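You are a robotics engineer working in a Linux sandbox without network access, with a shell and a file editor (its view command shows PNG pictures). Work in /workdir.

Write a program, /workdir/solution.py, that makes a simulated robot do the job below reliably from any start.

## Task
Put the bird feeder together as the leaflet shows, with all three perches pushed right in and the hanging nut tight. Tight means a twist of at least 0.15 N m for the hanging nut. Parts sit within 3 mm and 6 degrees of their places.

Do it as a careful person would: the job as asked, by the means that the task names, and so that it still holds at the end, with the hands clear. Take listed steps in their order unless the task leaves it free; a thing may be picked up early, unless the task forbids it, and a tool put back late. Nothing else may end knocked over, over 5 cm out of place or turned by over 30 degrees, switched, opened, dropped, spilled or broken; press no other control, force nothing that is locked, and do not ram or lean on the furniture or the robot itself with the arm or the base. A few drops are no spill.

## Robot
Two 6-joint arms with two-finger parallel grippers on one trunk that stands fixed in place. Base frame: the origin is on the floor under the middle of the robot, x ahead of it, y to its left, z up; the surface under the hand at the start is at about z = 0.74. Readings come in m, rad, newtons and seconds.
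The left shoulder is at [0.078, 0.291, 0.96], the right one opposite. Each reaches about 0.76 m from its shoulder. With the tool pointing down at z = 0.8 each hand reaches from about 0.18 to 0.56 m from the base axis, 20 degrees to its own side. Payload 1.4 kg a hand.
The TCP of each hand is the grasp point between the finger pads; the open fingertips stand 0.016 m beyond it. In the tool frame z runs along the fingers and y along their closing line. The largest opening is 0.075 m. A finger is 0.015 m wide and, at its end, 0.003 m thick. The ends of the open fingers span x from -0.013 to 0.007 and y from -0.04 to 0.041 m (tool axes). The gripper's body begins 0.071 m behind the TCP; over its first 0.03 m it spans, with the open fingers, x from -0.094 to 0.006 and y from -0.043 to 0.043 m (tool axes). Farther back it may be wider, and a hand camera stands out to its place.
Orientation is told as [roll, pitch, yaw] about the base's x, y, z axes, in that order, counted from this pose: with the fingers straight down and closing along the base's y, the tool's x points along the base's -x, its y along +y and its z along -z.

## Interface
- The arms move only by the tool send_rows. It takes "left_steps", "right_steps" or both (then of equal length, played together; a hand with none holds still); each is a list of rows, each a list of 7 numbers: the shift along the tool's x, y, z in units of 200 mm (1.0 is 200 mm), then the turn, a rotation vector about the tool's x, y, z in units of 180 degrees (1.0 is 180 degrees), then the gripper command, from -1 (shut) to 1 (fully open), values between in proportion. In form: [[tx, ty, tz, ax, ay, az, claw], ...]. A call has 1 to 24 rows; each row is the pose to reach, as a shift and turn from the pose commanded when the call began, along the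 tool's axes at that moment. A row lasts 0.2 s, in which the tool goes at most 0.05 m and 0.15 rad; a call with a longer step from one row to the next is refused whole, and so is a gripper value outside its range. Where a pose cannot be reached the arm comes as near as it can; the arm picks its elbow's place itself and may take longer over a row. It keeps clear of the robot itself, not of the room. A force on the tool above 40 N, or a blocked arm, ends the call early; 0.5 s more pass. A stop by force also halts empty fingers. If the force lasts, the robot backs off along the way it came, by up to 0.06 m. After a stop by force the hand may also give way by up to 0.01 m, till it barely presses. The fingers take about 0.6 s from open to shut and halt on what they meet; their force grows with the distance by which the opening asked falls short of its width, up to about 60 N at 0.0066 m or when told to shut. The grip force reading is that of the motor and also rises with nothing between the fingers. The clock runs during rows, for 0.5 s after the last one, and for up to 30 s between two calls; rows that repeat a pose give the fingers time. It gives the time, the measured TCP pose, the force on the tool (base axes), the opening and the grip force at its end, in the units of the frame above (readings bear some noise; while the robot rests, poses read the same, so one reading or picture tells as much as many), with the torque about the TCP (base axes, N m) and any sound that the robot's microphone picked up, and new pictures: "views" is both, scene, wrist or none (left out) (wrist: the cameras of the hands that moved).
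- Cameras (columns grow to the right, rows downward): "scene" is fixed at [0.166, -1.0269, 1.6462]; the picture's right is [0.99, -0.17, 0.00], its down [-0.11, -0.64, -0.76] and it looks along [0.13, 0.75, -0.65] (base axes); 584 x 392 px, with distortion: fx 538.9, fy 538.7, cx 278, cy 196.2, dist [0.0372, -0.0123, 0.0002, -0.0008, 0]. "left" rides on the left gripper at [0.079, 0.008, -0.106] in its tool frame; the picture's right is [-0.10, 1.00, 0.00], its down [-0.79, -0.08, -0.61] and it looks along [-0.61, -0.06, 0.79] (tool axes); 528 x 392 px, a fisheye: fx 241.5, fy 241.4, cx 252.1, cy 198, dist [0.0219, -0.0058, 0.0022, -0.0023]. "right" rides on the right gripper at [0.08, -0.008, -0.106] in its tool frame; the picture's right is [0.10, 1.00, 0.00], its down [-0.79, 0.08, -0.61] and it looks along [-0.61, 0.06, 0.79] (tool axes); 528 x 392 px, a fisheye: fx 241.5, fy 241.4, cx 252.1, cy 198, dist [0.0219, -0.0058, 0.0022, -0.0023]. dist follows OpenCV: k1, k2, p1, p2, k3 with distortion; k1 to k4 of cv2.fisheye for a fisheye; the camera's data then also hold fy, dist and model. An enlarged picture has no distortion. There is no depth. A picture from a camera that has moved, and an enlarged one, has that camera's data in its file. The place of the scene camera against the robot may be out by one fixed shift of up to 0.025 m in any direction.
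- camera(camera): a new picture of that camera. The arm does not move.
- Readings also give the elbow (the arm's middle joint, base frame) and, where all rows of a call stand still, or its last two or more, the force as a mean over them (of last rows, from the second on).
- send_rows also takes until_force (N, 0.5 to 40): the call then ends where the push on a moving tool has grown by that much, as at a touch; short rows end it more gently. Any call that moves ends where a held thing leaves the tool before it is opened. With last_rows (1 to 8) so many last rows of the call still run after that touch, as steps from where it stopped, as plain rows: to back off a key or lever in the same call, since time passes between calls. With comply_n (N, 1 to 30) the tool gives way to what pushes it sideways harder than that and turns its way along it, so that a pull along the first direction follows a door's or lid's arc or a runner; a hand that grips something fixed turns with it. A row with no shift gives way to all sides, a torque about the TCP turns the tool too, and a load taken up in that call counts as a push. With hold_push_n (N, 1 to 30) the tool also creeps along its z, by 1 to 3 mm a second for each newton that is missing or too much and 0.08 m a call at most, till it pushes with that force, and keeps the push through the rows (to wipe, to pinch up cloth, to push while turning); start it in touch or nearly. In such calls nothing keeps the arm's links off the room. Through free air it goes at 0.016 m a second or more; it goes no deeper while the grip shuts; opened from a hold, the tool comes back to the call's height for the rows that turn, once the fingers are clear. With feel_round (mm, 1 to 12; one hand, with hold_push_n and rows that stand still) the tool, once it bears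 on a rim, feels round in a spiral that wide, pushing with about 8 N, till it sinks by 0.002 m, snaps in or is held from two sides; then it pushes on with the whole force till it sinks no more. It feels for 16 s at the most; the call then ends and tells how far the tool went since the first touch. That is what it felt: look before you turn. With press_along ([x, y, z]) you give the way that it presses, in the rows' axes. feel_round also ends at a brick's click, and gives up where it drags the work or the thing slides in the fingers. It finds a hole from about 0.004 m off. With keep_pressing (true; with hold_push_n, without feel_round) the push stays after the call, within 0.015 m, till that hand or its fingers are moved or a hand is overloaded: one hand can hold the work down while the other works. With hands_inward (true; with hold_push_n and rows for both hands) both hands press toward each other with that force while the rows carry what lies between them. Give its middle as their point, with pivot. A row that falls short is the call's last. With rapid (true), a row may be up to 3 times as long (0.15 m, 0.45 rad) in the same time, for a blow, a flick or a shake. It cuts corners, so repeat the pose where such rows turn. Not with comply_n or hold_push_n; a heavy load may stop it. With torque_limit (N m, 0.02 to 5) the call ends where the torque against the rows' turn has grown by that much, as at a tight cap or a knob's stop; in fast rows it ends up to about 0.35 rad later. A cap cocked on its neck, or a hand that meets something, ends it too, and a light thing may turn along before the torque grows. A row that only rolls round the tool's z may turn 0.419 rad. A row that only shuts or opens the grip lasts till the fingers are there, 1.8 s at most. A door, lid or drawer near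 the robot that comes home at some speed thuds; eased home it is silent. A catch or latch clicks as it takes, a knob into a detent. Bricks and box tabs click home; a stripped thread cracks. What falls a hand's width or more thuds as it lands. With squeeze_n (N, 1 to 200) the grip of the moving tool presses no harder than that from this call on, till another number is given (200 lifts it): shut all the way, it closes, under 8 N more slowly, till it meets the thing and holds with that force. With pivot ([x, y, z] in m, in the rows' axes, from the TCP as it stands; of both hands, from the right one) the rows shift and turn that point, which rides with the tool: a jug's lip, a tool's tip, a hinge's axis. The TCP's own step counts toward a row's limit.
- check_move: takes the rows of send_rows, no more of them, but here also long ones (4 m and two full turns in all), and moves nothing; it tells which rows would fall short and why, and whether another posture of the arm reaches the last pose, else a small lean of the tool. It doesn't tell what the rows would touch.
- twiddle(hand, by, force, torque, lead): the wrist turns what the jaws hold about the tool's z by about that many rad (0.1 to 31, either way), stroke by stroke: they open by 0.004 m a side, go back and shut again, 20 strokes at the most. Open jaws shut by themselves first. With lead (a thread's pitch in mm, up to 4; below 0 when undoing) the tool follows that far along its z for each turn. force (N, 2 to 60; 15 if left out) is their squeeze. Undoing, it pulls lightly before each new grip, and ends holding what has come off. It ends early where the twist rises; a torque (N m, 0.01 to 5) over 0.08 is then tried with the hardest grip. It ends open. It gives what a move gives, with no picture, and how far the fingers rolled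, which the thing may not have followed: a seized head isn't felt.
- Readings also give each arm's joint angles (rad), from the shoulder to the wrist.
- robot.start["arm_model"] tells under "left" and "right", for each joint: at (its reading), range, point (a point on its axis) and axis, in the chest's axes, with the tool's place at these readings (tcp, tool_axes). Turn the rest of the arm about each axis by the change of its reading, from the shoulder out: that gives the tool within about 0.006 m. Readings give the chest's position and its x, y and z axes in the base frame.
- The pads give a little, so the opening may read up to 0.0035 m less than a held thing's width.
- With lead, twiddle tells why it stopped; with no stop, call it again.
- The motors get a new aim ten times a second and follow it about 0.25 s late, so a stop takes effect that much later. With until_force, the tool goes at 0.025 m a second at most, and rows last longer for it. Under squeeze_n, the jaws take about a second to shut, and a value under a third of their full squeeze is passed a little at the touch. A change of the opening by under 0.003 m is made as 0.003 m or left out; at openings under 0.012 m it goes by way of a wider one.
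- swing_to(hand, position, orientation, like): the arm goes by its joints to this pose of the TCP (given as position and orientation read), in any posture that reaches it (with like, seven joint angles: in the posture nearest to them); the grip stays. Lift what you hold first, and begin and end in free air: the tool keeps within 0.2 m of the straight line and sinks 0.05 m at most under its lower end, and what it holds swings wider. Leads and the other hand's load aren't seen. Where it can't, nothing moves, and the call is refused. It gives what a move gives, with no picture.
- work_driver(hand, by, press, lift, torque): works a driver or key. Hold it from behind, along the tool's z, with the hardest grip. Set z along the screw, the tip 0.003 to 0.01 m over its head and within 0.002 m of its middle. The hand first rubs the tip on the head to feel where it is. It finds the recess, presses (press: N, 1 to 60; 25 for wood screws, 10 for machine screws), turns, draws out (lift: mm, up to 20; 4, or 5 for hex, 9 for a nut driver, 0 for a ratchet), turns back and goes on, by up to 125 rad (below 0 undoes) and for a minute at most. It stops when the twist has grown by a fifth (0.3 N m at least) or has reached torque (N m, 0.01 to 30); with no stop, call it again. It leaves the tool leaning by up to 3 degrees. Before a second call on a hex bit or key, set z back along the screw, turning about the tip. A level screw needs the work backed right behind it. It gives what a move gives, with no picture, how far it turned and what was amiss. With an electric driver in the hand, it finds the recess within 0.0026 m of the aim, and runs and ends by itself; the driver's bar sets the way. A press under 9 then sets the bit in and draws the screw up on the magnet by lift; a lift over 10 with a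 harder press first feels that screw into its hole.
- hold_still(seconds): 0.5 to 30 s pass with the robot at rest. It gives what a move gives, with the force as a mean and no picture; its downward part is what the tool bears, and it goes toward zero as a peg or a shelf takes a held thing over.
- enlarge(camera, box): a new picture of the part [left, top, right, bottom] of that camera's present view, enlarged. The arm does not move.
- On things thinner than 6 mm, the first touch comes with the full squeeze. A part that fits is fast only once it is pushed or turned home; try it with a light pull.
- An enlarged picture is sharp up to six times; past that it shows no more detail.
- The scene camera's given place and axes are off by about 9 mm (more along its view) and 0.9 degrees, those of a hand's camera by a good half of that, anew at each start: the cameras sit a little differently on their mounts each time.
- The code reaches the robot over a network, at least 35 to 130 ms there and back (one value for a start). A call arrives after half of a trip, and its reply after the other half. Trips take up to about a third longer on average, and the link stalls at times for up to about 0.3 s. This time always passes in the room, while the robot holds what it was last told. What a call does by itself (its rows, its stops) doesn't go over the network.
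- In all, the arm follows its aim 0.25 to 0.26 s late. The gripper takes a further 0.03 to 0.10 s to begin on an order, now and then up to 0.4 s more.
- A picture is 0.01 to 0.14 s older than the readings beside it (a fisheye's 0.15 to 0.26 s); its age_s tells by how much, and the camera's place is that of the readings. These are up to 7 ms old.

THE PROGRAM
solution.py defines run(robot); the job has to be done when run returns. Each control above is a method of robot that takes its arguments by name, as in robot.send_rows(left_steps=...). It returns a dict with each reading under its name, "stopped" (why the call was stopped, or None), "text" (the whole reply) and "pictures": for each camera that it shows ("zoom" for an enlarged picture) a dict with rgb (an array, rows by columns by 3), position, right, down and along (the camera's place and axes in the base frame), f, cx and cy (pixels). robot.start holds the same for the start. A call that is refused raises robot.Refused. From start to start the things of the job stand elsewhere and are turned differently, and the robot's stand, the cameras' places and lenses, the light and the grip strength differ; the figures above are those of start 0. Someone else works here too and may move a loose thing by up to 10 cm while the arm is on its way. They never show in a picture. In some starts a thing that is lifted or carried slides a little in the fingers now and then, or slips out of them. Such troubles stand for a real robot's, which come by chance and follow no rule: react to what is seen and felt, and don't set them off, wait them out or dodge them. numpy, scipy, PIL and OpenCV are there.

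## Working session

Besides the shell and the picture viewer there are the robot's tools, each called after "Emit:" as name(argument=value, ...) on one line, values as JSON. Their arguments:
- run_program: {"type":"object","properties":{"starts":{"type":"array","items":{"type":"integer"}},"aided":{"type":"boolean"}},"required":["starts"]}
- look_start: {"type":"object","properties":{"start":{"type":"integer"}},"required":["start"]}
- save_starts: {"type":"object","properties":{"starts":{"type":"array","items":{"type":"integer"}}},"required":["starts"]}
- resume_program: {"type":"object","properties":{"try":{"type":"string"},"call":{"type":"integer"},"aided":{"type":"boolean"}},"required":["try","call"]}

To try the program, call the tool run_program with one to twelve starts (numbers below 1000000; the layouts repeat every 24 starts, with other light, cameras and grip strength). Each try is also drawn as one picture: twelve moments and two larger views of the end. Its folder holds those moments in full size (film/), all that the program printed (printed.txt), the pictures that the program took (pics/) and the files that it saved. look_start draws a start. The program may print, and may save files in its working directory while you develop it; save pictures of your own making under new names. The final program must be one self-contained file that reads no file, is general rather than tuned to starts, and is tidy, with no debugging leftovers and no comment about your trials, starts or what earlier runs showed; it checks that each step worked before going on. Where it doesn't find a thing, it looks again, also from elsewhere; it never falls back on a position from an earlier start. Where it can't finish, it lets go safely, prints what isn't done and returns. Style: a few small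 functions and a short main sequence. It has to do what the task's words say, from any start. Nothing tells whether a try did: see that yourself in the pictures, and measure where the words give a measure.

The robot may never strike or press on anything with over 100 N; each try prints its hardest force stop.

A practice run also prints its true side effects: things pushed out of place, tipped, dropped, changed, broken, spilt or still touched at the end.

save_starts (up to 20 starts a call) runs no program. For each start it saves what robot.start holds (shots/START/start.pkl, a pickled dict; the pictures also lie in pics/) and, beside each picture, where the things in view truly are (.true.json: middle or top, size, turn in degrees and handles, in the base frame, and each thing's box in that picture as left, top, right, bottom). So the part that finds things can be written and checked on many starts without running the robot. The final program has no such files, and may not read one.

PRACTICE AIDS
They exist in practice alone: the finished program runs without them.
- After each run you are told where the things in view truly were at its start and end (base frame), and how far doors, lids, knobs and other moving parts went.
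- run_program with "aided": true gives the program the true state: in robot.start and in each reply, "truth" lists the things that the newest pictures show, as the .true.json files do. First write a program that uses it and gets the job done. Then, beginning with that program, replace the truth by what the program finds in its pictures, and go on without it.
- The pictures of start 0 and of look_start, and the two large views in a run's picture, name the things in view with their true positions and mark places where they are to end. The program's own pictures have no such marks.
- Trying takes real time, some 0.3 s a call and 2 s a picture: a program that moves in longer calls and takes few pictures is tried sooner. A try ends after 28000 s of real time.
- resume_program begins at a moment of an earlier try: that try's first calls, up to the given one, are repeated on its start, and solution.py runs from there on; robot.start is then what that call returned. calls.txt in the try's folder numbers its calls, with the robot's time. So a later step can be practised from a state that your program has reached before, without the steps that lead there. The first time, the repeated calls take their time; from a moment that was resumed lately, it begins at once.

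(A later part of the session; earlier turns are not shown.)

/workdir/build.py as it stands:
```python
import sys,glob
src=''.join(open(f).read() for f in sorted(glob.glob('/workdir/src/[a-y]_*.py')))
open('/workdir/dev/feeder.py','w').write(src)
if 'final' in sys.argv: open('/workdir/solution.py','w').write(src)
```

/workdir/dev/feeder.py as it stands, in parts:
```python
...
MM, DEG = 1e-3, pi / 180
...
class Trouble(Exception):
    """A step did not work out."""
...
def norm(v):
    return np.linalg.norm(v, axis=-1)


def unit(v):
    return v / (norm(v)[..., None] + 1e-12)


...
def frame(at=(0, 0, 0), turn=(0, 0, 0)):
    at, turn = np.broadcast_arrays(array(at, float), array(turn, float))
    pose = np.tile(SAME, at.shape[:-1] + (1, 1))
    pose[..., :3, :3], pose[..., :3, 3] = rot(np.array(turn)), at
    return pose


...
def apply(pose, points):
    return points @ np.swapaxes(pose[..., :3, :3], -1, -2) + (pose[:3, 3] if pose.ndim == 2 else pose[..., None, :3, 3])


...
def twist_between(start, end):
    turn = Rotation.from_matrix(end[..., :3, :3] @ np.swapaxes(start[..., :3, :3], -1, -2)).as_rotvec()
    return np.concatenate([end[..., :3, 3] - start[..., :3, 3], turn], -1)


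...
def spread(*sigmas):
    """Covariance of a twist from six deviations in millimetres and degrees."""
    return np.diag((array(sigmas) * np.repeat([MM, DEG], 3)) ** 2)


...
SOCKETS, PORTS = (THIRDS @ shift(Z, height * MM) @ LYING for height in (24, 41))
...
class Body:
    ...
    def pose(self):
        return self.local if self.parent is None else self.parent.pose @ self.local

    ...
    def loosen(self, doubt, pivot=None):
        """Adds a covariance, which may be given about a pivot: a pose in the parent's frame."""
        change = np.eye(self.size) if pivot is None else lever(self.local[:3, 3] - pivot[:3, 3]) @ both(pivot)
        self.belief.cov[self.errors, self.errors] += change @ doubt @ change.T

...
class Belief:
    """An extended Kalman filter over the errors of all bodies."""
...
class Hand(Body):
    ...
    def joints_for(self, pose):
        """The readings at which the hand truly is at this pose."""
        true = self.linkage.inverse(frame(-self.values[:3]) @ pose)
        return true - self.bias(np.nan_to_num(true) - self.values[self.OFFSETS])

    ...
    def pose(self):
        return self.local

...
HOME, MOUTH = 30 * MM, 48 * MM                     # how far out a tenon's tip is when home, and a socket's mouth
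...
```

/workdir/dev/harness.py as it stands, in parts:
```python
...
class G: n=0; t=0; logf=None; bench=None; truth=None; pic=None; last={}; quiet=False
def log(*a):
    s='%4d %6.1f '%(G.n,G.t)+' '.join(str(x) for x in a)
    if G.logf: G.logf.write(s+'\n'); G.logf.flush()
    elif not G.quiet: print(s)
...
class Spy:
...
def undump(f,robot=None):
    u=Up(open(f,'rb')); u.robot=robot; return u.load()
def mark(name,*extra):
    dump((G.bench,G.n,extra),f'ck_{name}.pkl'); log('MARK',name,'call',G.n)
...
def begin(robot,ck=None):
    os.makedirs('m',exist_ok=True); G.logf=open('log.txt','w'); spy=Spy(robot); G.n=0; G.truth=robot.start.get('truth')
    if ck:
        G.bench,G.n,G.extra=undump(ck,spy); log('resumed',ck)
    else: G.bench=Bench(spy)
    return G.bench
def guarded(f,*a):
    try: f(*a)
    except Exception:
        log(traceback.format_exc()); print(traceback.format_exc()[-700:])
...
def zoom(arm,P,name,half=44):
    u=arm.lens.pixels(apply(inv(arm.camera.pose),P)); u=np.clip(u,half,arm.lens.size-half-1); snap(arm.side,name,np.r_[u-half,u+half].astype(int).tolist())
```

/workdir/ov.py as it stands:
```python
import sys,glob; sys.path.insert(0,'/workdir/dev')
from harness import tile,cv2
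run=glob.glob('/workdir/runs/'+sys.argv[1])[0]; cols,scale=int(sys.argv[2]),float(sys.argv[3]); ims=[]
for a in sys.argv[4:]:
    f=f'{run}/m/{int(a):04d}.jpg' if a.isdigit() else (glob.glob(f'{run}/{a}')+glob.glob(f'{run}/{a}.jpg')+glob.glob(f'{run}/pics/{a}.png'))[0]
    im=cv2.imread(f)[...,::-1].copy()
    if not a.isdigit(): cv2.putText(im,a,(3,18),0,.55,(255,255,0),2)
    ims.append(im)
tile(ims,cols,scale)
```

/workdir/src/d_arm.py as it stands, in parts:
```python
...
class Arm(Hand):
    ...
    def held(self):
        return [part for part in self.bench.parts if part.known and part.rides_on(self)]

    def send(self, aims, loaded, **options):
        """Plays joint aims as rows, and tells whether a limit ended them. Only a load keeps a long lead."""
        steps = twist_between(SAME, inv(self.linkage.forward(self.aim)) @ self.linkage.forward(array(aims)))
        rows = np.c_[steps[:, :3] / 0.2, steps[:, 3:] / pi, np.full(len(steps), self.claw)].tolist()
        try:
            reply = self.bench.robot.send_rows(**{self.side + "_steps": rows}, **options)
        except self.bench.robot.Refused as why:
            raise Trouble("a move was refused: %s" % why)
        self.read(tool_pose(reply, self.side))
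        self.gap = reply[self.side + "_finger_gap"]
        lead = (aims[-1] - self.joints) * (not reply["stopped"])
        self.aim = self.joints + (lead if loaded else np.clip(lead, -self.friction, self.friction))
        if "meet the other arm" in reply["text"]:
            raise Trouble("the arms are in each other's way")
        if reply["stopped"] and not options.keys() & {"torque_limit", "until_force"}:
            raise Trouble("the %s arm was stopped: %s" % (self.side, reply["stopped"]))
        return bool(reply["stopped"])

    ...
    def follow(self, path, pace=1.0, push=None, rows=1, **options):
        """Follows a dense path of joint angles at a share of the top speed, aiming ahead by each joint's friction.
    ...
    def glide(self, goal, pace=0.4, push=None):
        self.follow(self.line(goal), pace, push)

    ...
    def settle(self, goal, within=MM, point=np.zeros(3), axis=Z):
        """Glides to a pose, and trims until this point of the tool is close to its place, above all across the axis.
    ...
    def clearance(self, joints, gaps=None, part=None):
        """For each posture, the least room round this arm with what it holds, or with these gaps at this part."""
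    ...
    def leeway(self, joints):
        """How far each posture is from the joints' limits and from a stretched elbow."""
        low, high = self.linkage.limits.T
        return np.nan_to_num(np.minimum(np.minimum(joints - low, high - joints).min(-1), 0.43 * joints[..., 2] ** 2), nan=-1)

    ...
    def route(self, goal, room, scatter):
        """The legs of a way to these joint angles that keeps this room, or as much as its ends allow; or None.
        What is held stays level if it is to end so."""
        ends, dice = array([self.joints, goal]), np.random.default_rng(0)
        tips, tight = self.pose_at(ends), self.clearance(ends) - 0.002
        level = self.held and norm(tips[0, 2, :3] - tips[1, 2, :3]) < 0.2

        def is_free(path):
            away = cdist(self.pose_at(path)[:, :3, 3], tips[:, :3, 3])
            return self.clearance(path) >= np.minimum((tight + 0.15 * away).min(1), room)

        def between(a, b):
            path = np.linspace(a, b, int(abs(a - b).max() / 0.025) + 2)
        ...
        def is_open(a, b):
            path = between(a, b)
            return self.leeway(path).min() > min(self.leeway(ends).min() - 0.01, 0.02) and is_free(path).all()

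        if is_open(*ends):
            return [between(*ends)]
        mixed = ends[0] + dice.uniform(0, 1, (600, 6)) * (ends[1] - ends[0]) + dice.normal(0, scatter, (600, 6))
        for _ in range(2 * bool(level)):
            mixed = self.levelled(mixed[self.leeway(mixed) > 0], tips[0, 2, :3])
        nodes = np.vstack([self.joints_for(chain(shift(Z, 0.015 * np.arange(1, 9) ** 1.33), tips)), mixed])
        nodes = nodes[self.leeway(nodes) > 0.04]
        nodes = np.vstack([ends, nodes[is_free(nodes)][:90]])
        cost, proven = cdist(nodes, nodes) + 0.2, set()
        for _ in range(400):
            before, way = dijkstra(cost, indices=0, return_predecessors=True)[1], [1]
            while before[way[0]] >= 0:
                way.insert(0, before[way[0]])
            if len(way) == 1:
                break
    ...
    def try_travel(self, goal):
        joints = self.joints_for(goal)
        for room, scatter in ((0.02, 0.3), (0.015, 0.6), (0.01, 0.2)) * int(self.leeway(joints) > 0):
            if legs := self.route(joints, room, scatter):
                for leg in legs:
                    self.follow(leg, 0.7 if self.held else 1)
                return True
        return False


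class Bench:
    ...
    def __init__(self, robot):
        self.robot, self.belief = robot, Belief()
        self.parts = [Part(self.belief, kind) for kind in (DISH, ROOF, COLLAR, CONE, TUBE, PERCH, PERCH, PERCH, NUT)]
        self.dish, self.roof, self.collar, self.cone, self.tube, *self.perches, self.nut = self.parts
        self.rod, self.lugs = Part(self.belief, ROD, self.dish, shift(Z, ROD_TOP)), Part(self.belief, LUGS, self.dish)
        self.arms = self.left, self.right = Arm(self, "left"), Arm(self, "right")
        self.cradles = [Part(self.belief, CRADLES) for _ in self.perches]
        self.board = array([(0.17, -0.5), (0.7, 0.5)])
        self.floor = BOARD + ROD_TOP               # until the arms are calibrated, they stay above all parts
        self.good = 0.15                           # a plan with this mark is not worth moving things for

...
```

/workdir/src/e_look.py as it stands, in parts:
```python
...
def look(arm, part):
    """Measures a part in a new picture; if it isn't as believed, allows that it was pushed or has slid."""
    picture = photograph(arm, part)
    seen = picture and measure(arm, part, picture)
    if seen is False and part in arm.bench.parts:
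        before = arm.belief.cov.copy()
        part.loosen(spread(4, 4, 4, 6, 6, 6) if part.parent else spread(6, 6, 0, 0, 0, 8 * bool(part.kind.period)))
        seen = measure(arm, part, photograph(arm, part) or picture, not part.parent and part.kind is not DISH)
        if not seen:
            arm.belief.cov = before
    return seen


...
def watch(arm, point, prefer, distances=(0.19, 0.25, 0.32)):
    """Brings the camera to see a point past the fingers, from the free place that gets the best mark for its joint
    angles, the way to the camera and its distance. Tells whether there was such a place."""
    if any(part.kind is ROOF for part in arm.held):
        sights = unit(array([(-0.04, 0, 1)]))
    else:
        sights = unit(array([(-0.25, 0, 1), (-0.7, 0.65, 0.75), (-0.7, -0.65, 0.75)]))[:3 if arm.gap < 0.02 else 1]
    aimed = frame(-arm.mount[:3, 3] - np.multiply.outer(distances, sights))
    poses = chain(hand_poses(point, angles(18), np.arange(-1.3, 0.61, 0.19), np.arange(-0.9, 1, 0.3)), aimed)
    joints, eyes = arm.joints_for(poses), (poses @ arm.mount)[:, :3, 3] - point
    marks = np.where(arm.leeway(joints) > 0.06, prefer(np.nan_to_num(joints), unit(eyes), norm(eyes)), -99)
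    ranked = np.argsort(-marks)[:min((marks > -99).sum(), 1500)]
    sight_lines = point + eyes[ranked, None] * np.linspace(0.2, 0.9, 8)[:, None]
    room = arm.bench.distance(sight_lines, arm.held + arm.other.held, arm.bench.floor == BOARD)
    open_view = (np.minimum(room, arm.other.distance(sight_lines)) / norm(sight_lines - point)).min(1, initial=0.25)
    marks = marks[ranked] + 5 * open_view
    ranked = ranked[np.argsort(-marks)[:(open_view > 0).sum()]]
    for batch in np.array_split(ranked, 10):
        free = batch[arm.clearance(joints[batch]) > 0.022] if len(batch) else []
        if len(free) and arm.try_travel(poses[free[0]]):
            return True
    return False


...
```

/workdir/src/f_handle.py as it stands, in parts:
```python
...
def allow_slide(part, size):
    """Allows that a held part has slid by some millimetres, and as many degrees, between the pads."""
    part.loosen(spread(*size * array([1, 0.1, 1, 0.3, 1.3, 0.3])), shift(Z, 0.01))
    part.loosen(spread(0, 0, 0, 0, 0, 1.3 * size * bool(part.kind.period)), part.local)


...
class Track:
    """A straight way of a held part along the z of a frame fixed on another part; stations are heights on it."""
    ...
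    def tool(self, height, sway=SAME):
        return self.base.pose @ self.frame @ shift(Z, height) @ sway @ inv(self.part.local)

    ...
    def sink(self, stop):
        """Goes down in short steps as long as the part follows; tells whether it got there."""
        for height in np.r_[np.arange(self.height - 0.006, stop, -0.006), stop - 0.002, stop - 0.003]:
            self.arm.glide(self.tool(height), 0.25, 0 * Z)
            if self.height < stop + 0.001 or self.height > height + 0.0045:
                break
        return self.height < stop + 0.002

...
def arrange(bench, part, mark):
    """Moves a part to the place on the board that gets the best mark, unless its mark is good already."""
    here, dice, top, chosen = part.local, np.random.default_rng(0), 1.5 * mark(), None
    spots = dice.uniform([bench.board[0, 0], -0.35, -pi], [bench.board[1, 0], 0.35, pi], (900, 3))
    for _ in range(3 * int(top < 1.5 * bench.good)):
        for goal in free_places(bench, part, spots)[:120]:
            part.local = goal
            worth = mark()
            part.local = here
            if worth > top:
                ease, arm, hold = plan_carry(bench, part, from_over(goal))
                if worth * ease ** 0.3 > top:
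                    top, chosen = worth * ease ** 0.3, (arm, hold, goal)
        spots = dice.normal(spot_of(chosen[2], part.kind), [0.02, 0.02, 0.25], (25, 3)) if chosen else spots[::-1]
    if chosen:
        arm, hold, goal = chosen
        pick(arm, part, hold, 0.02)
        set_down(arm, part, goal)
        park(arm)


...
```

```bash
cd /workdir; python3 - <<'E'
import sys; sys.path.insert(0,'dev'); from ed import *
sub('d_arm.py','''        except self.bench.robot.Refused as why:
''','''        except self.bench.robot.Refused as why:
            self.aim = self.joints
''','''        lead = (aims[-1] - self.joints) * (not reply["stopped"])
''','''        fell_short = "out of reach" in reply["text"]
        lead = (aims[-1] - self.joints) * (not reply["stopped"] and not fell_short)
''','''        if "meet the other arm" in reply["text"]:
            raise Trouble("the arms are in each other's way")
''','''        if fell_short:
            raise Trouble("the %s arm did not get there" % self.side)
''',
'''        ends, dice = array([self.joints, goal]), np.random.default_rng(0)
''','''        ends, dice = array([self.joints, goal]), self.bench.dice
''','''min(self.leeway(ends).min() - 0.01, 0.02)''','''min(self.leeway(ends).min() - 0.005, 0.05)''',
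'''nodes = nodes[self.leeway(nodes) > 0.04]''','''nodes = nodes[self.leeway(nodes) > 0.07]''',
'''        for room, scatter in ((0.02, 0.3), (0.015, 0.6), (0.01, 0.2)) * int(self.leeway(joints) > 0):
''','''        possible = self.leeway(joints) > 0 and self.clearance(joints[None])[0] > -0.008
        for room, scatter in ((0.02, 0.3), (0.015, 0.6), (0.01, 0.2)) * int(possible):
''',
'''        self.robot, self.belief = robot, Belief()
''','''        self.robot, self.belief, self.dice = robot, Belief(), np.random.default_rng(0)
''')
sub('f_handle.py',"here, dice, top, chosen = part.local, np.random.default_rng(0), 1.5 * mark(), None","here, dice, top, chosen = part.local, bench.dice, 1.5 * mark(), None")
sub('e_look.py','''    marks = np.where(arm.leeway(joints) > 0.06, prefer(np.nan_to_num(joints), unit(eyes), norm(eyes)), -99)
''','''    leeway = arm.leeway(joints)
    marks = np.where(leeway > 0.1, prefer(np.nan_to_num(joints), unit(eyes), norm(eyes)) + np.minimum(leeway, 0.3), -99)
''','''        before = arm.belief.cov.copy()
''','''        before = arm.belief.cov.copy()
        arm.loosen(np.diag(np.r_[np.zeros(arm.PLAY.start), 4 * arm.PLAY_SIZE] ** 2))
''','''if it isn't as believed, allows that it was pushed or has slid."""''','''if it isn't as believed, allows that it or the arm is a little off."""''')
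E
python3 build.py; grep -h "out of reach" runs/0[4-6]*/log.txt | cut -c1-230 | head; cat > dev/exp_wig.py <<'E'
import sys; sys.path.insert(0,'/workdir/dev')
import full
from full import *
def trials(b):
    arm=b.left; part=arm.held[0]; collar=b.collar; meet=MOUTH; depth=.014
    socket=max(SOCKETS,key=lambda s:(collar.pose@s)[:3,2]@part.pose[:3,2])
    track=Track(arm,part,collar,socket,[MOUTH+.012,HOME]); base=track.frame
    up=(track.base.pose@base)[2,:3]; side=np.cross(up,Z)
    offs=[(0,-1.5),(0,1.3),(0,2),(0,3),(0,4),(1.5,1.5),(-1.5,1.5),(2.5,1.5),(-2.5,1.5),(0,1.3),(0,2),(0,3),(1.5,2.2),(-1.5,2.2),(0,1.3),(0,.5),(0,2),(0,1.3)]
    for k,(a,c) in enumerate(offs):
        track.frame=base@frame((a*side+c*up)*MM); track.settle(meet+.007,1.5*MM); F.allow_slide(part,1)
        if k%2==0: F.look(arm,part); F.look(arm.other,part); F.look(arm.other,collar)
        track.settle(meet+.003,.7*MM)
        P=apply(collar.pose@socket,Z*.04)
        if k==0: zoom(arm.other,P,'z0')
        r1=track.sink(meet-depth)
        if k==0:
            zoom(arm.other,P,'z1'); arm.follow(arm.joints_for(track.tool(np.array([track.height]*2))),.25,-3.5*part.pose[:3,2],rows=3); zoom(arm.other,P,'z2')
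        log('TRIAL',k,(a,c),r1,(arm.friction*1e3).round(1))
        arm.bench.dish.loosen(spread(.5,.5,0,0,0,.5))
        if r1: arm.glide(track.tool(meet+.007),.25)
def main(robot):
    b=begin(robot,'/workdir/runs/062_start64/m/0287.pkl') if 0 else None
    os.makedirs('m',exist_ok=True); G.logf=open('log.txt','w'); G.n=287
    b=G.bench=undump('/workdir/runs/062_start64/m/0287.pkl',Spy(robot))[0]; b.dice=np.random.default_rng(0)
    guarded(trials,b)
E
python3 -c "import solution"; sed -n '198,203p;284,289p' runs/062_start64/calls.txt
```

```text
 284  432.9   reply send_rows None ['left hand out of reach, approached as far as the arm can: row 10 (row 10: the arm would meet the other arm; short by 0.014 m and 0.087 rad)', 'stops so far: 2']
 291  439.2   reply send_rows None ['right hand out of reach, approached as far as the arm can: row 1 (row 1: the arm would meet the other arm; short by 0.006 m and 0.017 rad)', 'stops so far: 2']
 296  444.2   reply send_rows None ['right hand out of reach, approached as far as the arm can: row 1 (row 1: the arm would meet the other arm; short by 0.007 m and 0.017 rad)', 'stops so far: 2']
 297  445.1   reply send_rows None ['right hand out of reach, approached as far as the arm can: row 1 (row 1: the arm would meet the other arm; short by 0.007 m and 0.017 rad)', 'stops so far: 2']
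 298  446.1   reply send_rows None ['right hand out of reach, approached as far as the arm can: row 2 (row 2: the arm would meet the other arm; short by 0.004 m and 0.017 rad)', 'stops so far: 2']
 299  447.2   reply send_rows None ['right hand out of reach, approached as far as the arm can: row 2 (row 2: the arm would meet the other arm; short by 0.004 m and 0.017 rad)', 'stops so far: 2']
 300  448.2   reply send_rows None ['right hand out of reach, approached as far as the arm can: row 2 (row 2: the arm would meet the other arm; short by 0.003 m and 0.017 rad)', 'stops so far: 2']
 301  449.3   reply send_rows None ['right hand out of reach, approached as far as the arm can: row 2 (row 2: the arm would meet the other arm; short by 0.004 m and 0.017 rad)', 'stops so far: 2']
 302  450.5   reply send_rows None ['right hand out of reach, approached as far as the arm can: row 3 (row 3: the arm would meet the other arm; short by 0.004 m and 0.017 rad)', 'stops so far: 2']
 311  457.8   reply send_rows None ['right hand out of reach, approached as far as the arm can: row 1 (row 1: the arm would meet the other arm; short by 0.008 m and 0.017 rad)', 'stops so far: 2']
198 300.8 s enlarge
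199 301.7 s camera
200 305.7 s send_rows
201 310.7 s send_rows
202 311.4 s send_rows
203 311.5 s enlarge
284 455.9 s enlarge
285 456.1 s enlarge
286 456.5 s enlarge
287 456.9 s enlarge
288 458.7 s send_rows
289 459.6 s send_rows
```

Emit:
resume_program(try="062_start64", call=287)

```text
start 64: the program ran to its end; ended at 643 s after 187 calls; force stops 0; side effects: bf perch0 is still touched; picture: runs/063_start64/film.png
truly, at the start (base frame, m): feeder dish middle [0.252, 0.068, 0.84], turned -42.0 degrees; seed cone middle [0.244, 0.321, 0.762], turned 158.0 degrees; port collar middle [0.449, 0.221, 0.778], turned 99.0 degrees; perch middle [0.263, -0.094, 0.763], turned -90.0 degrees; perch middle [0.263, -0.154, 0.763], turned -90.0 degrees; perch middle [0.262, -0.214, 0.763], turned -90.0 degrees; seed tube middle [0.381, 0.42, 0.791], turned -155.0 degrees; feeder roof middle [0.447, -0.11, 0.765], turned 99.0 degrees; hanging nut middle [0.294, -0.253, 0.758], turned -88.0 degrees; bird feeder parts board middle [0.333, 0.076, 0.751], turned -90.0 degrees; bird feeder leaflet middle [0.645, 0.135, 0.873], turned -96.0 degrees
truly, at the end (base frame, m): feeder dish middle [0.399, 0.064, 0.84], turned -172.0 degrees; seed cone middle [0.4, 0.064, 0.776], turned -15.0 degrees; port collar middle [0.393, 0.059, 0.792], turned -52.0 degrees; perch middle [0.389, 0.146, 0.788], turned -174.0 degrees; perch middle [0.263, -0.154, 0.763], turned -90.0 degrees; perch middle [0.262, -0.214, 0.763], turned -90.0 degrees; seed tube middle [0.381, 0.419, 0.791], turned -155.0 degrees; feeder roof middle [0.447, -0.11, 0.765], turned 99.0 degrees; hanging nut middle [0.294, -0.253, 0.758], turned -88.0 degrees; bird feeder parts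 board middle [0.333, 0.076, 0.751], turned -90.0 degrees; bird feeder leaflet middle [0.645, 0.135, 0.873], turned -96.0 degrees
```

```bash
cd /workdir; grep -vE 'see ' runs/063_start64/log.txt | cut -c1-140 | head -120; python3 ov.py '063*' 3 1 z0 z1 z2
```

```text
 299  466.5    sink from [ 0.2  0.5 50.6 -0.2  1.5  0.4] doubt 0.86
 300  468.1    sink want 44.6 [ 0.1 -1.1 45.4 -0.1 -0.   0.4] [-0.6, 1.0, 0.9]
 301  469.2    sink want 38.6 [ 0.  -2.3 44.7  0.5 -1.2  0.4] [-0.7, 2.5, 1.1]
 301  469.2    sink failed
 304  471.0 TRIAL 0 (0, -1.5) False [ 4.2 11.8  9.1  9.2  8.8  6.5]
 309  475.8    sink from [ 0.1  0.2 52.4 -0.3  0.9 -0.3] doubt 1.66
 310  477.4    sink want 46.4 [-1.5  0.5 45.  -0.5  0.5 -0.1] [-1.2, 2.7, 1.1]
 311  478.3    sink want 40.4 [-0.1  0.3 41.7 -0.2 -0.1  0.2] [-0.6, 1.1, 0.8]
 312  479.3    sink want 34.4 [-0.3  0.2 34.5 -0.2  0.2  0. ] [-2.2, -0.1, 0.7]
 312  479.3 TRIAL 1 (0, 1.3) True [ 3.8 11.8  9.1  9.2  9.   6.1]
 320  486.5    sink from [-0.4  1.1 50.9  0.   1.5  0.4] doubt 0.88
 321  488.1    sink want 44.9 [ 0.  -0.2 44.7  0.4  0.2  0.2] [-0.1, 2.0, 0.6]
 322  489.1    sink want 38.9 [ 0.4  0.  40.6  0.5 -0.3  0. ] [-0.7, 1.1, 0.5]
 323  490.0    sink want 32.0 [ 0.2  0.  32.3  0.4  0.1  0. ] [0.1, 1.1, 0.0]
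 323  490.0 TRIAL 2 (0, 2) True [ 3.8 11.8  9.1  9.7  9.   6. ]
 329  496.5    sink from [-0.4  0.2 51.9  0.3  1.1 -0.3] doubt 1.66
 330  498.1    sink want 45.9 [-0.1 -0.9 46.3  0.4 -0.1  0.1] [0.1, 1.0, 0.0]
 331  499.0    sink want 39.9 [-0.  -1.6 41.1  0.4 -0.2  0.2] [0.2, 1.1, -0.3]
 332  500.0    sink want 32.0 [ 0.3 -1.3 33.1  0.4 -0.1  0.3] [-1.7, 1.8, -0.3]
 332  500.0 TRIAL 3 (0, 3) True [ 3.8 11.8  9.1  9.7  8.4  5.5]
 341  508.2    sink from [-0.3  0.4 51.7  0.2  1.1 -0.3] doubt 0.87
 342  509.8    sink want 45.7 [ 1.3 -1.3 45.3  0.4  0.2  0.5] [-1.0, 0.8, 0.0]
 343  510.7    sink want 39.7 [ 0.8 -1.6 42.2  0.4 -0.1  0.5] [0.2, 1.9, 0.6]
 344  512.3    sink want 32.0 [ 0.7 -1.6 33.2  0.4  0.   0.5] [-0.8, 1.7, 0.4]
 344  512.3 TRIAL 4 (0, 4) True [ 4.  11.8  9.1  9.9  8.3  5.4]
 350  518.8    sink from [-0.3  0.  51.5 -0.   0.7 -0.8] doubt 1.67
 351  520.4    sink want 45.5 [ 2.2 -2.7 47.3  0.6 -0.1  0.1] [-1.1, 1.6, -0.4]
 352  521.3    sink want 39.5 [ 2.2 -3.  45.6  0.9 -1.3  0.5] [-1.1, 2.9, 0.1]
 352  521.3    sink failed
 352  521.3 TRIAL 5 (1.5, 1.5) False [ 4.2 12.3  9.1  9.   8.9  5.2]
 362  530.2    sink from [ 0.1  0.2 51.7  0.   0.8  0.7] doubt 0.87
 363  531.1    sink want 45.7 [-0.3  1.  44.7 -0.3 -0.   0. ] [0.4, 0.4, -0.2]
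 364  532.1    sink want 39.7 [ 0.6 -0.1 43.4  0.2 -0.9  0.1] [-1.8, 2.5, 0.4]
 365  533.6    sink want 32.0 [ 0.7 -0.4 42.6  0.6 -2.1  0.3] [-2.1, 4.1, 2.4]
 365  533.6    sink failed
 365  533.6 TRIAL 6 (-1.5, 1.5) False [ 4.4 13.   8.7  8.2  8.9  4.3]
 369  538.0    sink from [-0.  -0.3 52.2  0.   1.1  0. ] doubt 1.66
 370  539.6    sink want 46.2 [ 0.7 -1.2 47.1  0.2  0.3  0.6] [-0.4, 1.2, 0.0]
 371  540.5    sink want 40.2 [ 0.6 -1.8 45.2  0.5 -0.7  0.5] [-0.6, 3.5, 0.5]
 371  540.5    sink failed
 371  540.5 TRIAL 7 (2.5, 1.5) False [ 4.5 12.9  8.3  8.2  8.9  5. ]
 380  547.5    sink from [-0.7  0.1 51.3  0.2  1.4  0.2] doubt 0.87
 381  549.1    sink want 45.3 [-0.  -0.6 45.2 -0.   0.1  0. ] [-0.6, 2.1, 1.0]
 382  550.0    sink want 39.3 [ 0.  -1.4 44.9  0.2 -1.  -0. ] [-0.8, 3.0, 0.6]
 382  550.0    sink failed
 382  550.0 TRIAL 8 (-2.5, 1.5) False [ 4.4 12.9  8.3  8.7  8.5  4.6]
 388  555.8    sink from [-0.3  1.9 54.1  0.2  0.8  0.5] doubt 1.66
 389  556.9    sink want 48.1 [ 0.2  0.5 47.9 -0.2  0.4 -0.1] [-0.2, 0.7, 0.5]
 390  558.0    sink want 42.1 [ 0.9  0.  43.1 -0.1  0.   0.1] [-1.0, 1.8, 1.0]
 391  559.0    sink want 36.1 [ 0.5  0.1 42.9  0.3 -1.1 -0.1] [-1.7, 2.7, 2.1]
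 391  559.0    sink failed
 391  559.0 TRIAL 9 (0, 1.3) False [ 4.1 13.2  8.5  8.3  8.5  5. ]
 399  565.4    sink from [-0.5  0.3 52.   0.1  1.3  0.4] doubt 0.86
 400  567.0    sink want 46.0 [-0.   0.3 46.3 -0.3  0.1 -0.1] [-1.0, 0.8, 0.4]
 401  567.9    sink want 40.0 [ 0.4  0.  41.9 -0.2 -0.1 -0. ] [0.1, 1.2, -0.6]
 402  568.9    sink want 32.0 [ 0.   0.5 33.9 -0.3 -0.   0. ] [-0.7, 0.8, 1.6]
 402  568.9 TRIAL 10 (0, 2) True [ 3.9 12.6  7.8  7.7  8.9  5.3]
 410  577.3    sink from [-0.3 -0.8 51.2 -0.2  1.6  0. ] doubt 1.66
 411  578.8    sink want 45.2 [-0.1  0.4 45.7  0.   0.4 -0.1] [0.7, 1.2, 0.0]
 412  579.8    sink want 39.2 [ 0.3 -0.8 42.   0.2 -0.2  0. ] [-1.3, 0.6, 0.1]
 413  580.7    sink want 32.0 [ 0.8 -0.6 34.1  0.  -0.1  0.1] [-0.5, 1.4, -0.3]
 413  580.7 TRIAL 11 (0, 3) True [ 3.9 12.6  7.8  7.7  8.9  5.4]
 422  588.8    sink from [ 0.2  0.  51.6  0.2  1.2  0.7] doubt 0.87
 423  589.7    sink want 45.6 [ 0.3  0.6 46.2  0.2  0.2  0.1] [-0.1, 1.0, 0.5]
 424  590.7    sink want 39.6 [-0.2 -0.1 42.7  0.3 -0.1  0.1] [-0.6, 0.6, 0.1]
 425  592.2    sink want 32.0 [-0.4 -0.1 36.   0.3 -0.3 -0. ] [-0.2, 0.8, -0.3]
 426  593.2    sink want 31.0 [-0.5  0.2 34.3  0.2 -0.3  0. ] [-0.1, 1.7, 0.2]
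 426  593.2 TRIAL 12 (1.5, 2.2) True [ 3.9 12.6  7.8  7.8  8.9  4.8]
 431  598.7    sink from [ 0.3  0.  51.4  0.   1.  -0. ] doubt 1.66
 432  600.3    sink want 45.4 [ 0.7 -1.5 45.9  0.3 -0.   0.3] [-0.9, 1.7, 0.3]
 433  601.2    sink want 39.4 [ 0.6 -0.7 42.6  0.4 -0.5  0.2] [-0.2, 2.4, 1.3]
 434  602.8    sink want 32.0 [ 0.4 -0.7 41.3  0.8 -2.1  0.2] [-1.8, 3.2, 2.4]
 434  602.8    sink failed
 434  602.8 TRIAL 13 (-1.5, 2.2) False [ 3.4 13.1  7.9  8.1  9.2  4.8]
 441  609.1    sink from [ 0.  -0.4 51.  -0.   0.9  0.4] doubt 0.87
 442  610.0    sink want 45.0 [ 0.  -0.9 47.2  0.1 -0.2  0.3] [-1.2, 1.3, 0.9]
 443  611.0    sink want 39.0 [ 0.4 -1.8 45.3  0.4 -1.   0.3] [-0.7, 2.1, 1.4]
 443  611.0    sink failed
 443  611.0 TRIAL 14 (0, 1.3) False [ 3.3 13.2  8.1  8.7  9.2  5. ]
 450  617.7    sink from [ 0.2  0.1 51.   0.2  1.8  0.1] doubt 1.65
 451  619.3    sink want 45.0 [ 0.6 -1.  47.8  0.1 -0.2  0.2] [-0.3, 0.7, 0.7]
 452  620.2    sink want 39.0 [ 0.8 -1.  44.9  0.3 -0.8  0.1] [-0.7, 2.2, 0.2]
 452  620.2    sink failed
 452  620.2 TRIAL 15 (0, 0.5) False [ 3.5 13.7  7.8  9.   9.6  4.6]
 461  628.0    sink from [-0.5 -0.6 51.5 -0.1  1.7  0.3] doubt 0.87
 462  629.5    sink want 45.5 [ 0.4  0.1 48.6  0.2 -0.1  0.1] [0.3, 1.2, -0.2]
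 463  630.5    sink want 39.5 [ 0.2 -0.3 42.7  0.3 -0.2  0.2] [-0.6, 1.0, 1.1]
 464  632.0    sink want 32.0 [-0.1  0.1 34.9  0.2 -0.2  0.1] [-0.8, 1.0, 0.0]
 464  632.0 TRIAL 16 (0, 2) True [ 3.4 13.6  7.6 10.1  9.8  4.6]
 471  639.8    sink from [ 0.4  0.6 51.6 -0.1 -0.3 -0.5] doubt 1.66
 472  640.7    sink want 45.6 [ 0.  -0.1 44.7  0.1  0.3 -0. ] [-0.3, 1.0, 1.2]
 473  641.7    sink want 39.6 [-0.2  0.2 43.2  0.6 -1.2 -0.4] [-1.3, 1.8, 0.5]
 474  643.2    sink want 32.0 [ 0.1  0.  42.2  1.1 -2.6 -0. ] [-1.8, 4.5, 2.6]
 474  643.2    sink failed
 474  643.2 TRIAL 17 (0, 1.3) False [ 4.2 14.2  7.6  8.3 10.   5.3]
```

View /workdir/pics/m.png

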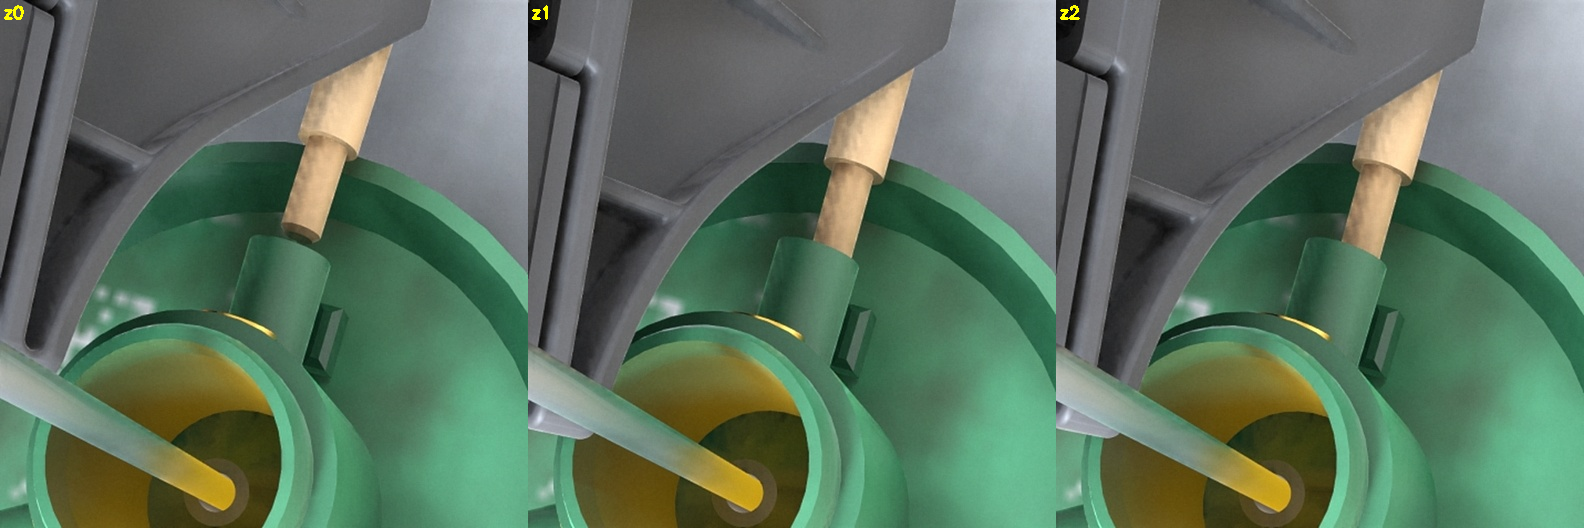

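```bash
cd /workdir; python3 - <<'E'
import cv2,numpy as np
I=[cv2.cvtColor(cv2.imread(f'runs/063_start64/z{k}.jpg'),6).astype(np.float32) for k in range(3)]
print(I[0].shape)
R={'collar rim':(230,320,320,420),'socket':(235,230,275,300),'lug':(315,300,355,385),'dish rim':(400,170,520,290),'rod':(20,370,120,450)}
for n,(x0,y0,x1,y1) in R.items():
    out=[]
    for k in (1,2):
        W=np.eye(2,3,dtype=np.float32); W[:,2]=x0,y0
        try: cv2.findTransformECC(I[0][y0:y1,x0:x1],I[k],W,cv2.MOTION_TRANSLATION,(3,100,1e-5),None,3); out.append((W[:,2]-(x0,y0)).round(1))
        except Exception as e: out.append('x')
    print(n,out)
E
grep -E "see " runs/063_start64/log.txt | head -12
```

```text
(528, 528)
collar rim [array([-0.2,  1.7]), array([-0.4,  2.5])]
socket [array([0.3, 1.7]), array([0.1, 1.9])]
lug [array([0.1, 1. ]), array([-0.1,  1.6])]
dish rim [array([0. , 0.8]), array([-0.2,  1.4])]
rod [array([3. , 3.2]), array([1.5, 3.6])]
 288    0.0 see L perch ok agree 0.93 chi 0.0 size 200 [-0.  -0.1 -0.1 -0.  -0.  -0.1] 0.3s
 289    0.0 see R perch ok agree 0.87 chi 0.9 size 170 [ 0.4 -0.1  0.5 -0.  -0.   0.1] 0.3s
 290    0.0 see R collar ok agree 0.80 chi 1.5 size 200 [-0.3  0.  -1.2 -0.1 -0.1  0.1] 0.9s
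 314  481.0 see L perch ok agree 0.92 chi 0.0 size 200 [-0.1 -0.1  0.2 -0.2 -0.  -0.1] 0.3s
 315  481.0 see R perch ok agree 0.84 chi 0.8 size 171 [ 0.9 -0.3  0.7 -0.  -0.1  0.1] 0.3s
 316  481.0 see R collar ok agree 0.81 chi 1.3 size 200 [ 0.2 -0.3 -0.8 -0.1 -0.  -0.3] 0.8s
 335  502.6 see L perch ok agree 0.95 chi 0.0 size 200 [-0.1 -0.   0.2 -0.2 -0.  -0.1] 0.3s
 336  502.6 see R perch ok agree 0.86 chi 9.1 size 172 [ 2.   1.   0.8  0.1 -0.2  0.4] 0.2s
 337  502.6 see R collar ok agree 0.80 chi 1.3 size 200 [-0.3 -0.1 -1.  -0.1  0.   0. ] 0.8s
 355  523.8 see L perch ok agree 0.90 chi 0.0 size 200 [ 0.1  0.1 -0.1  0.3  0.   0.2] 0.2s
 356  523.8 see R perch ok agree 0.85 chi 2.5 size 172 [ 0.7 -1.4  0.9 -0.  -0.1  0.1] 0.3s
 357  523.8 see R collar ok agree 0.81 chi 1.9 size 200 [-0.8 -0.5 -0.7 -0.1  0.   0.4] 0.7s
```

```bash
cd /workdir; cat > dev/exp_wig.py <<'E'
import sys; sys.path.insert(0,'/workdir/dev')
import full
from full import *
_fol=F.Arm.follow
def fol(self,path,*a,**k):
    q0=self.joints; l0=self.aim-q0; r=_fol(self,path,*a,**k)
    I=lambda v:np.round(v*1e3).astype(int)
    log('   follow want',I(path[-1]-q0),'short',I(path[-1]-self.joints),'lead0',I(l0),'lead',I(self.aim-self.joints)); return r
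F.Arm.follow=fol
def trials(b):
    arm=b.left; part=arm.held[0]; collar=b.collar; meet=MOUTH; depth=.014
    socket=max(SOCKETS,key=lambda s:(collar.pose@s)[:3,2]@part.pose[:3,2])
    track=Track(arm,part,collar,socket,[MOUTH+.012,HOME]); base=track.frame
    up=(track.base.pose@base)[2,:3]; side=np.cross(up,Z); P=apply(collar.pose@socket,Z*.04)
    def where():
        d=twist_between(SAME,inv(collar.pose@base)@part.pose)*U; return 'side %.1f up %.1f depth %.1f yaw %.1f pitch %.1f'%(d[:3]@side,d[:3]@up,d[2],d[3:]@up,d[3:]@side),G.reply['left_force']
    off=lambda a,c:frame((a*side+c*up)*MM)
    for name,steps in (('u',[(0,0),(0,2),(0,4),(0,6),(0,9),(0,2),(3,2),(-3,2)]),):
        track.frame=base@off(0,-1); track.settle(meet+.007,1.5*MM); track.settle(meet+.003,.7*MM); zoom(arm.other,P,name+'_'); r=track.sink(meet-depth); track.frame=base; log('STUCK',r,where()); h=track.height
        for k,(a,c) in enumerate(steps):
            arm.glide(track.tool(h,off(a,c)),.1,-3*part.pose[:3,2]); log('STAGE',(a,c),where()); zoom(arm.other,P,name+str(k))
            if track.height<.038: break
        arm.glide(track.tool(meet+.007),.25)
    F.look(arm,part); F.look(arm.other,part); F.look(arm.other,collar)
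    for k,(a,c) in enumerate([(0,0),(0,1.5),(0,3),(1.5,2.5),(-1.5,2.5),(0,4.5),(0,2.5),(0,2.5),(2.5,2.5),(-2.5,2.5),(0,5.5),(0,2),(0,3.5),(1,1.5),(-1,3.5),(1,3.5),(0,2.5),(0,1)]):
        arm.glide(track.tool(meet+.005,off(a,c)),.25,0*Z); w0=where()[0]
        arm.glide(track.tool(meet-.002,off(a,c)),.25,0*Z); w1=where()[0]
        arm.glide(track.tool(meet-.008,off(a,c)),.25,-1*part.pose[:3,2]); log('POKE',(a,c),w0,'|',w1,'|',*where())
def main(robot):
    os.makedirs('m',exist_ok=True); G.logf=open('log.txt','w'); G.n=287
    b=G.bench=undump('/workdir/runs/062_start64/m/0287.pkl',Spy(robot))[0]; b.dice=np.random.default_rng(0)
    guarded(trials,b)
E
python3 -c "import solution"
```

```text
(no output)
```

Emit:
resume_program(try="062_start64", call=287)

```text
start 64: the program ran to its end; ended at 535 s after 72 calls; force stops 0; side effects: bf perch0 is still touched; picture: runs/064_start64/film.png
truly, at the start (base frame, m): feeder dish middle [0.252, 0.068, 0.84], turned -42.0 degrees; seed cone middle [0.244, 0.321, 0.762], turned 158.0 degrees; port collar middle [0.449, 0.221, 0.778], turned 99.0 degrees; perch middle [0.263, -0.094, 0.763], turned -90.0 degrees; perch middle [0.263, -0.154, 0.763], turned -90.0 degrees; perch middle [0.262, -0.214, 0.763], turned -90.0 degrees; seed tube middle [0.381, 0.42, 0.791], turned -155.0 degrees; feeder roof middle [0.447, -0.11, 0.765], turned 99.0 degrees; hanging nut middle [0.294, -0.253, 0.758], turned -88.0 degrees; bird feeder parts board middle [0.333, 0.076, 0.751], turned -90.0 degrees; bird feeder leaflet middle [0.645, 0.135, 0.873], turned -96.0 degrees
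truly, at the end (base frame, m): feeder dish middle [0.4, 0.064, 0.84], turned -172.0 degrees; seed cone middle [0.4, 0.064, 0.776], turned -15.0 degrees; port collar middle [0.393, 0.059, 0.792], turned -52.0 degrees; perch middle [0.39, 0.139, 0.787], turned -172.0 degrees; perch middle [0.263, -0.154, 0.763], turned -90.0 degrees; perch middle [0.262, -0.214, 0.763], turned -90.0 degrees; seed tube middle [0.381, 0.419, 0.791], turned -155.0 degrees; feeder roof middle [0.447, -0.11, 0.765], turned 99.0 degrees; hanging nut middle [0.294, -0.253, 0.758], turned -88.0 degrees; bird feeder parts board middle [0.333, 0.076, 0.751], turned -90.0 degrees; bird feeder leaflet middle [0.645, 0.135, 0.873], turned -96.0 degrees
```

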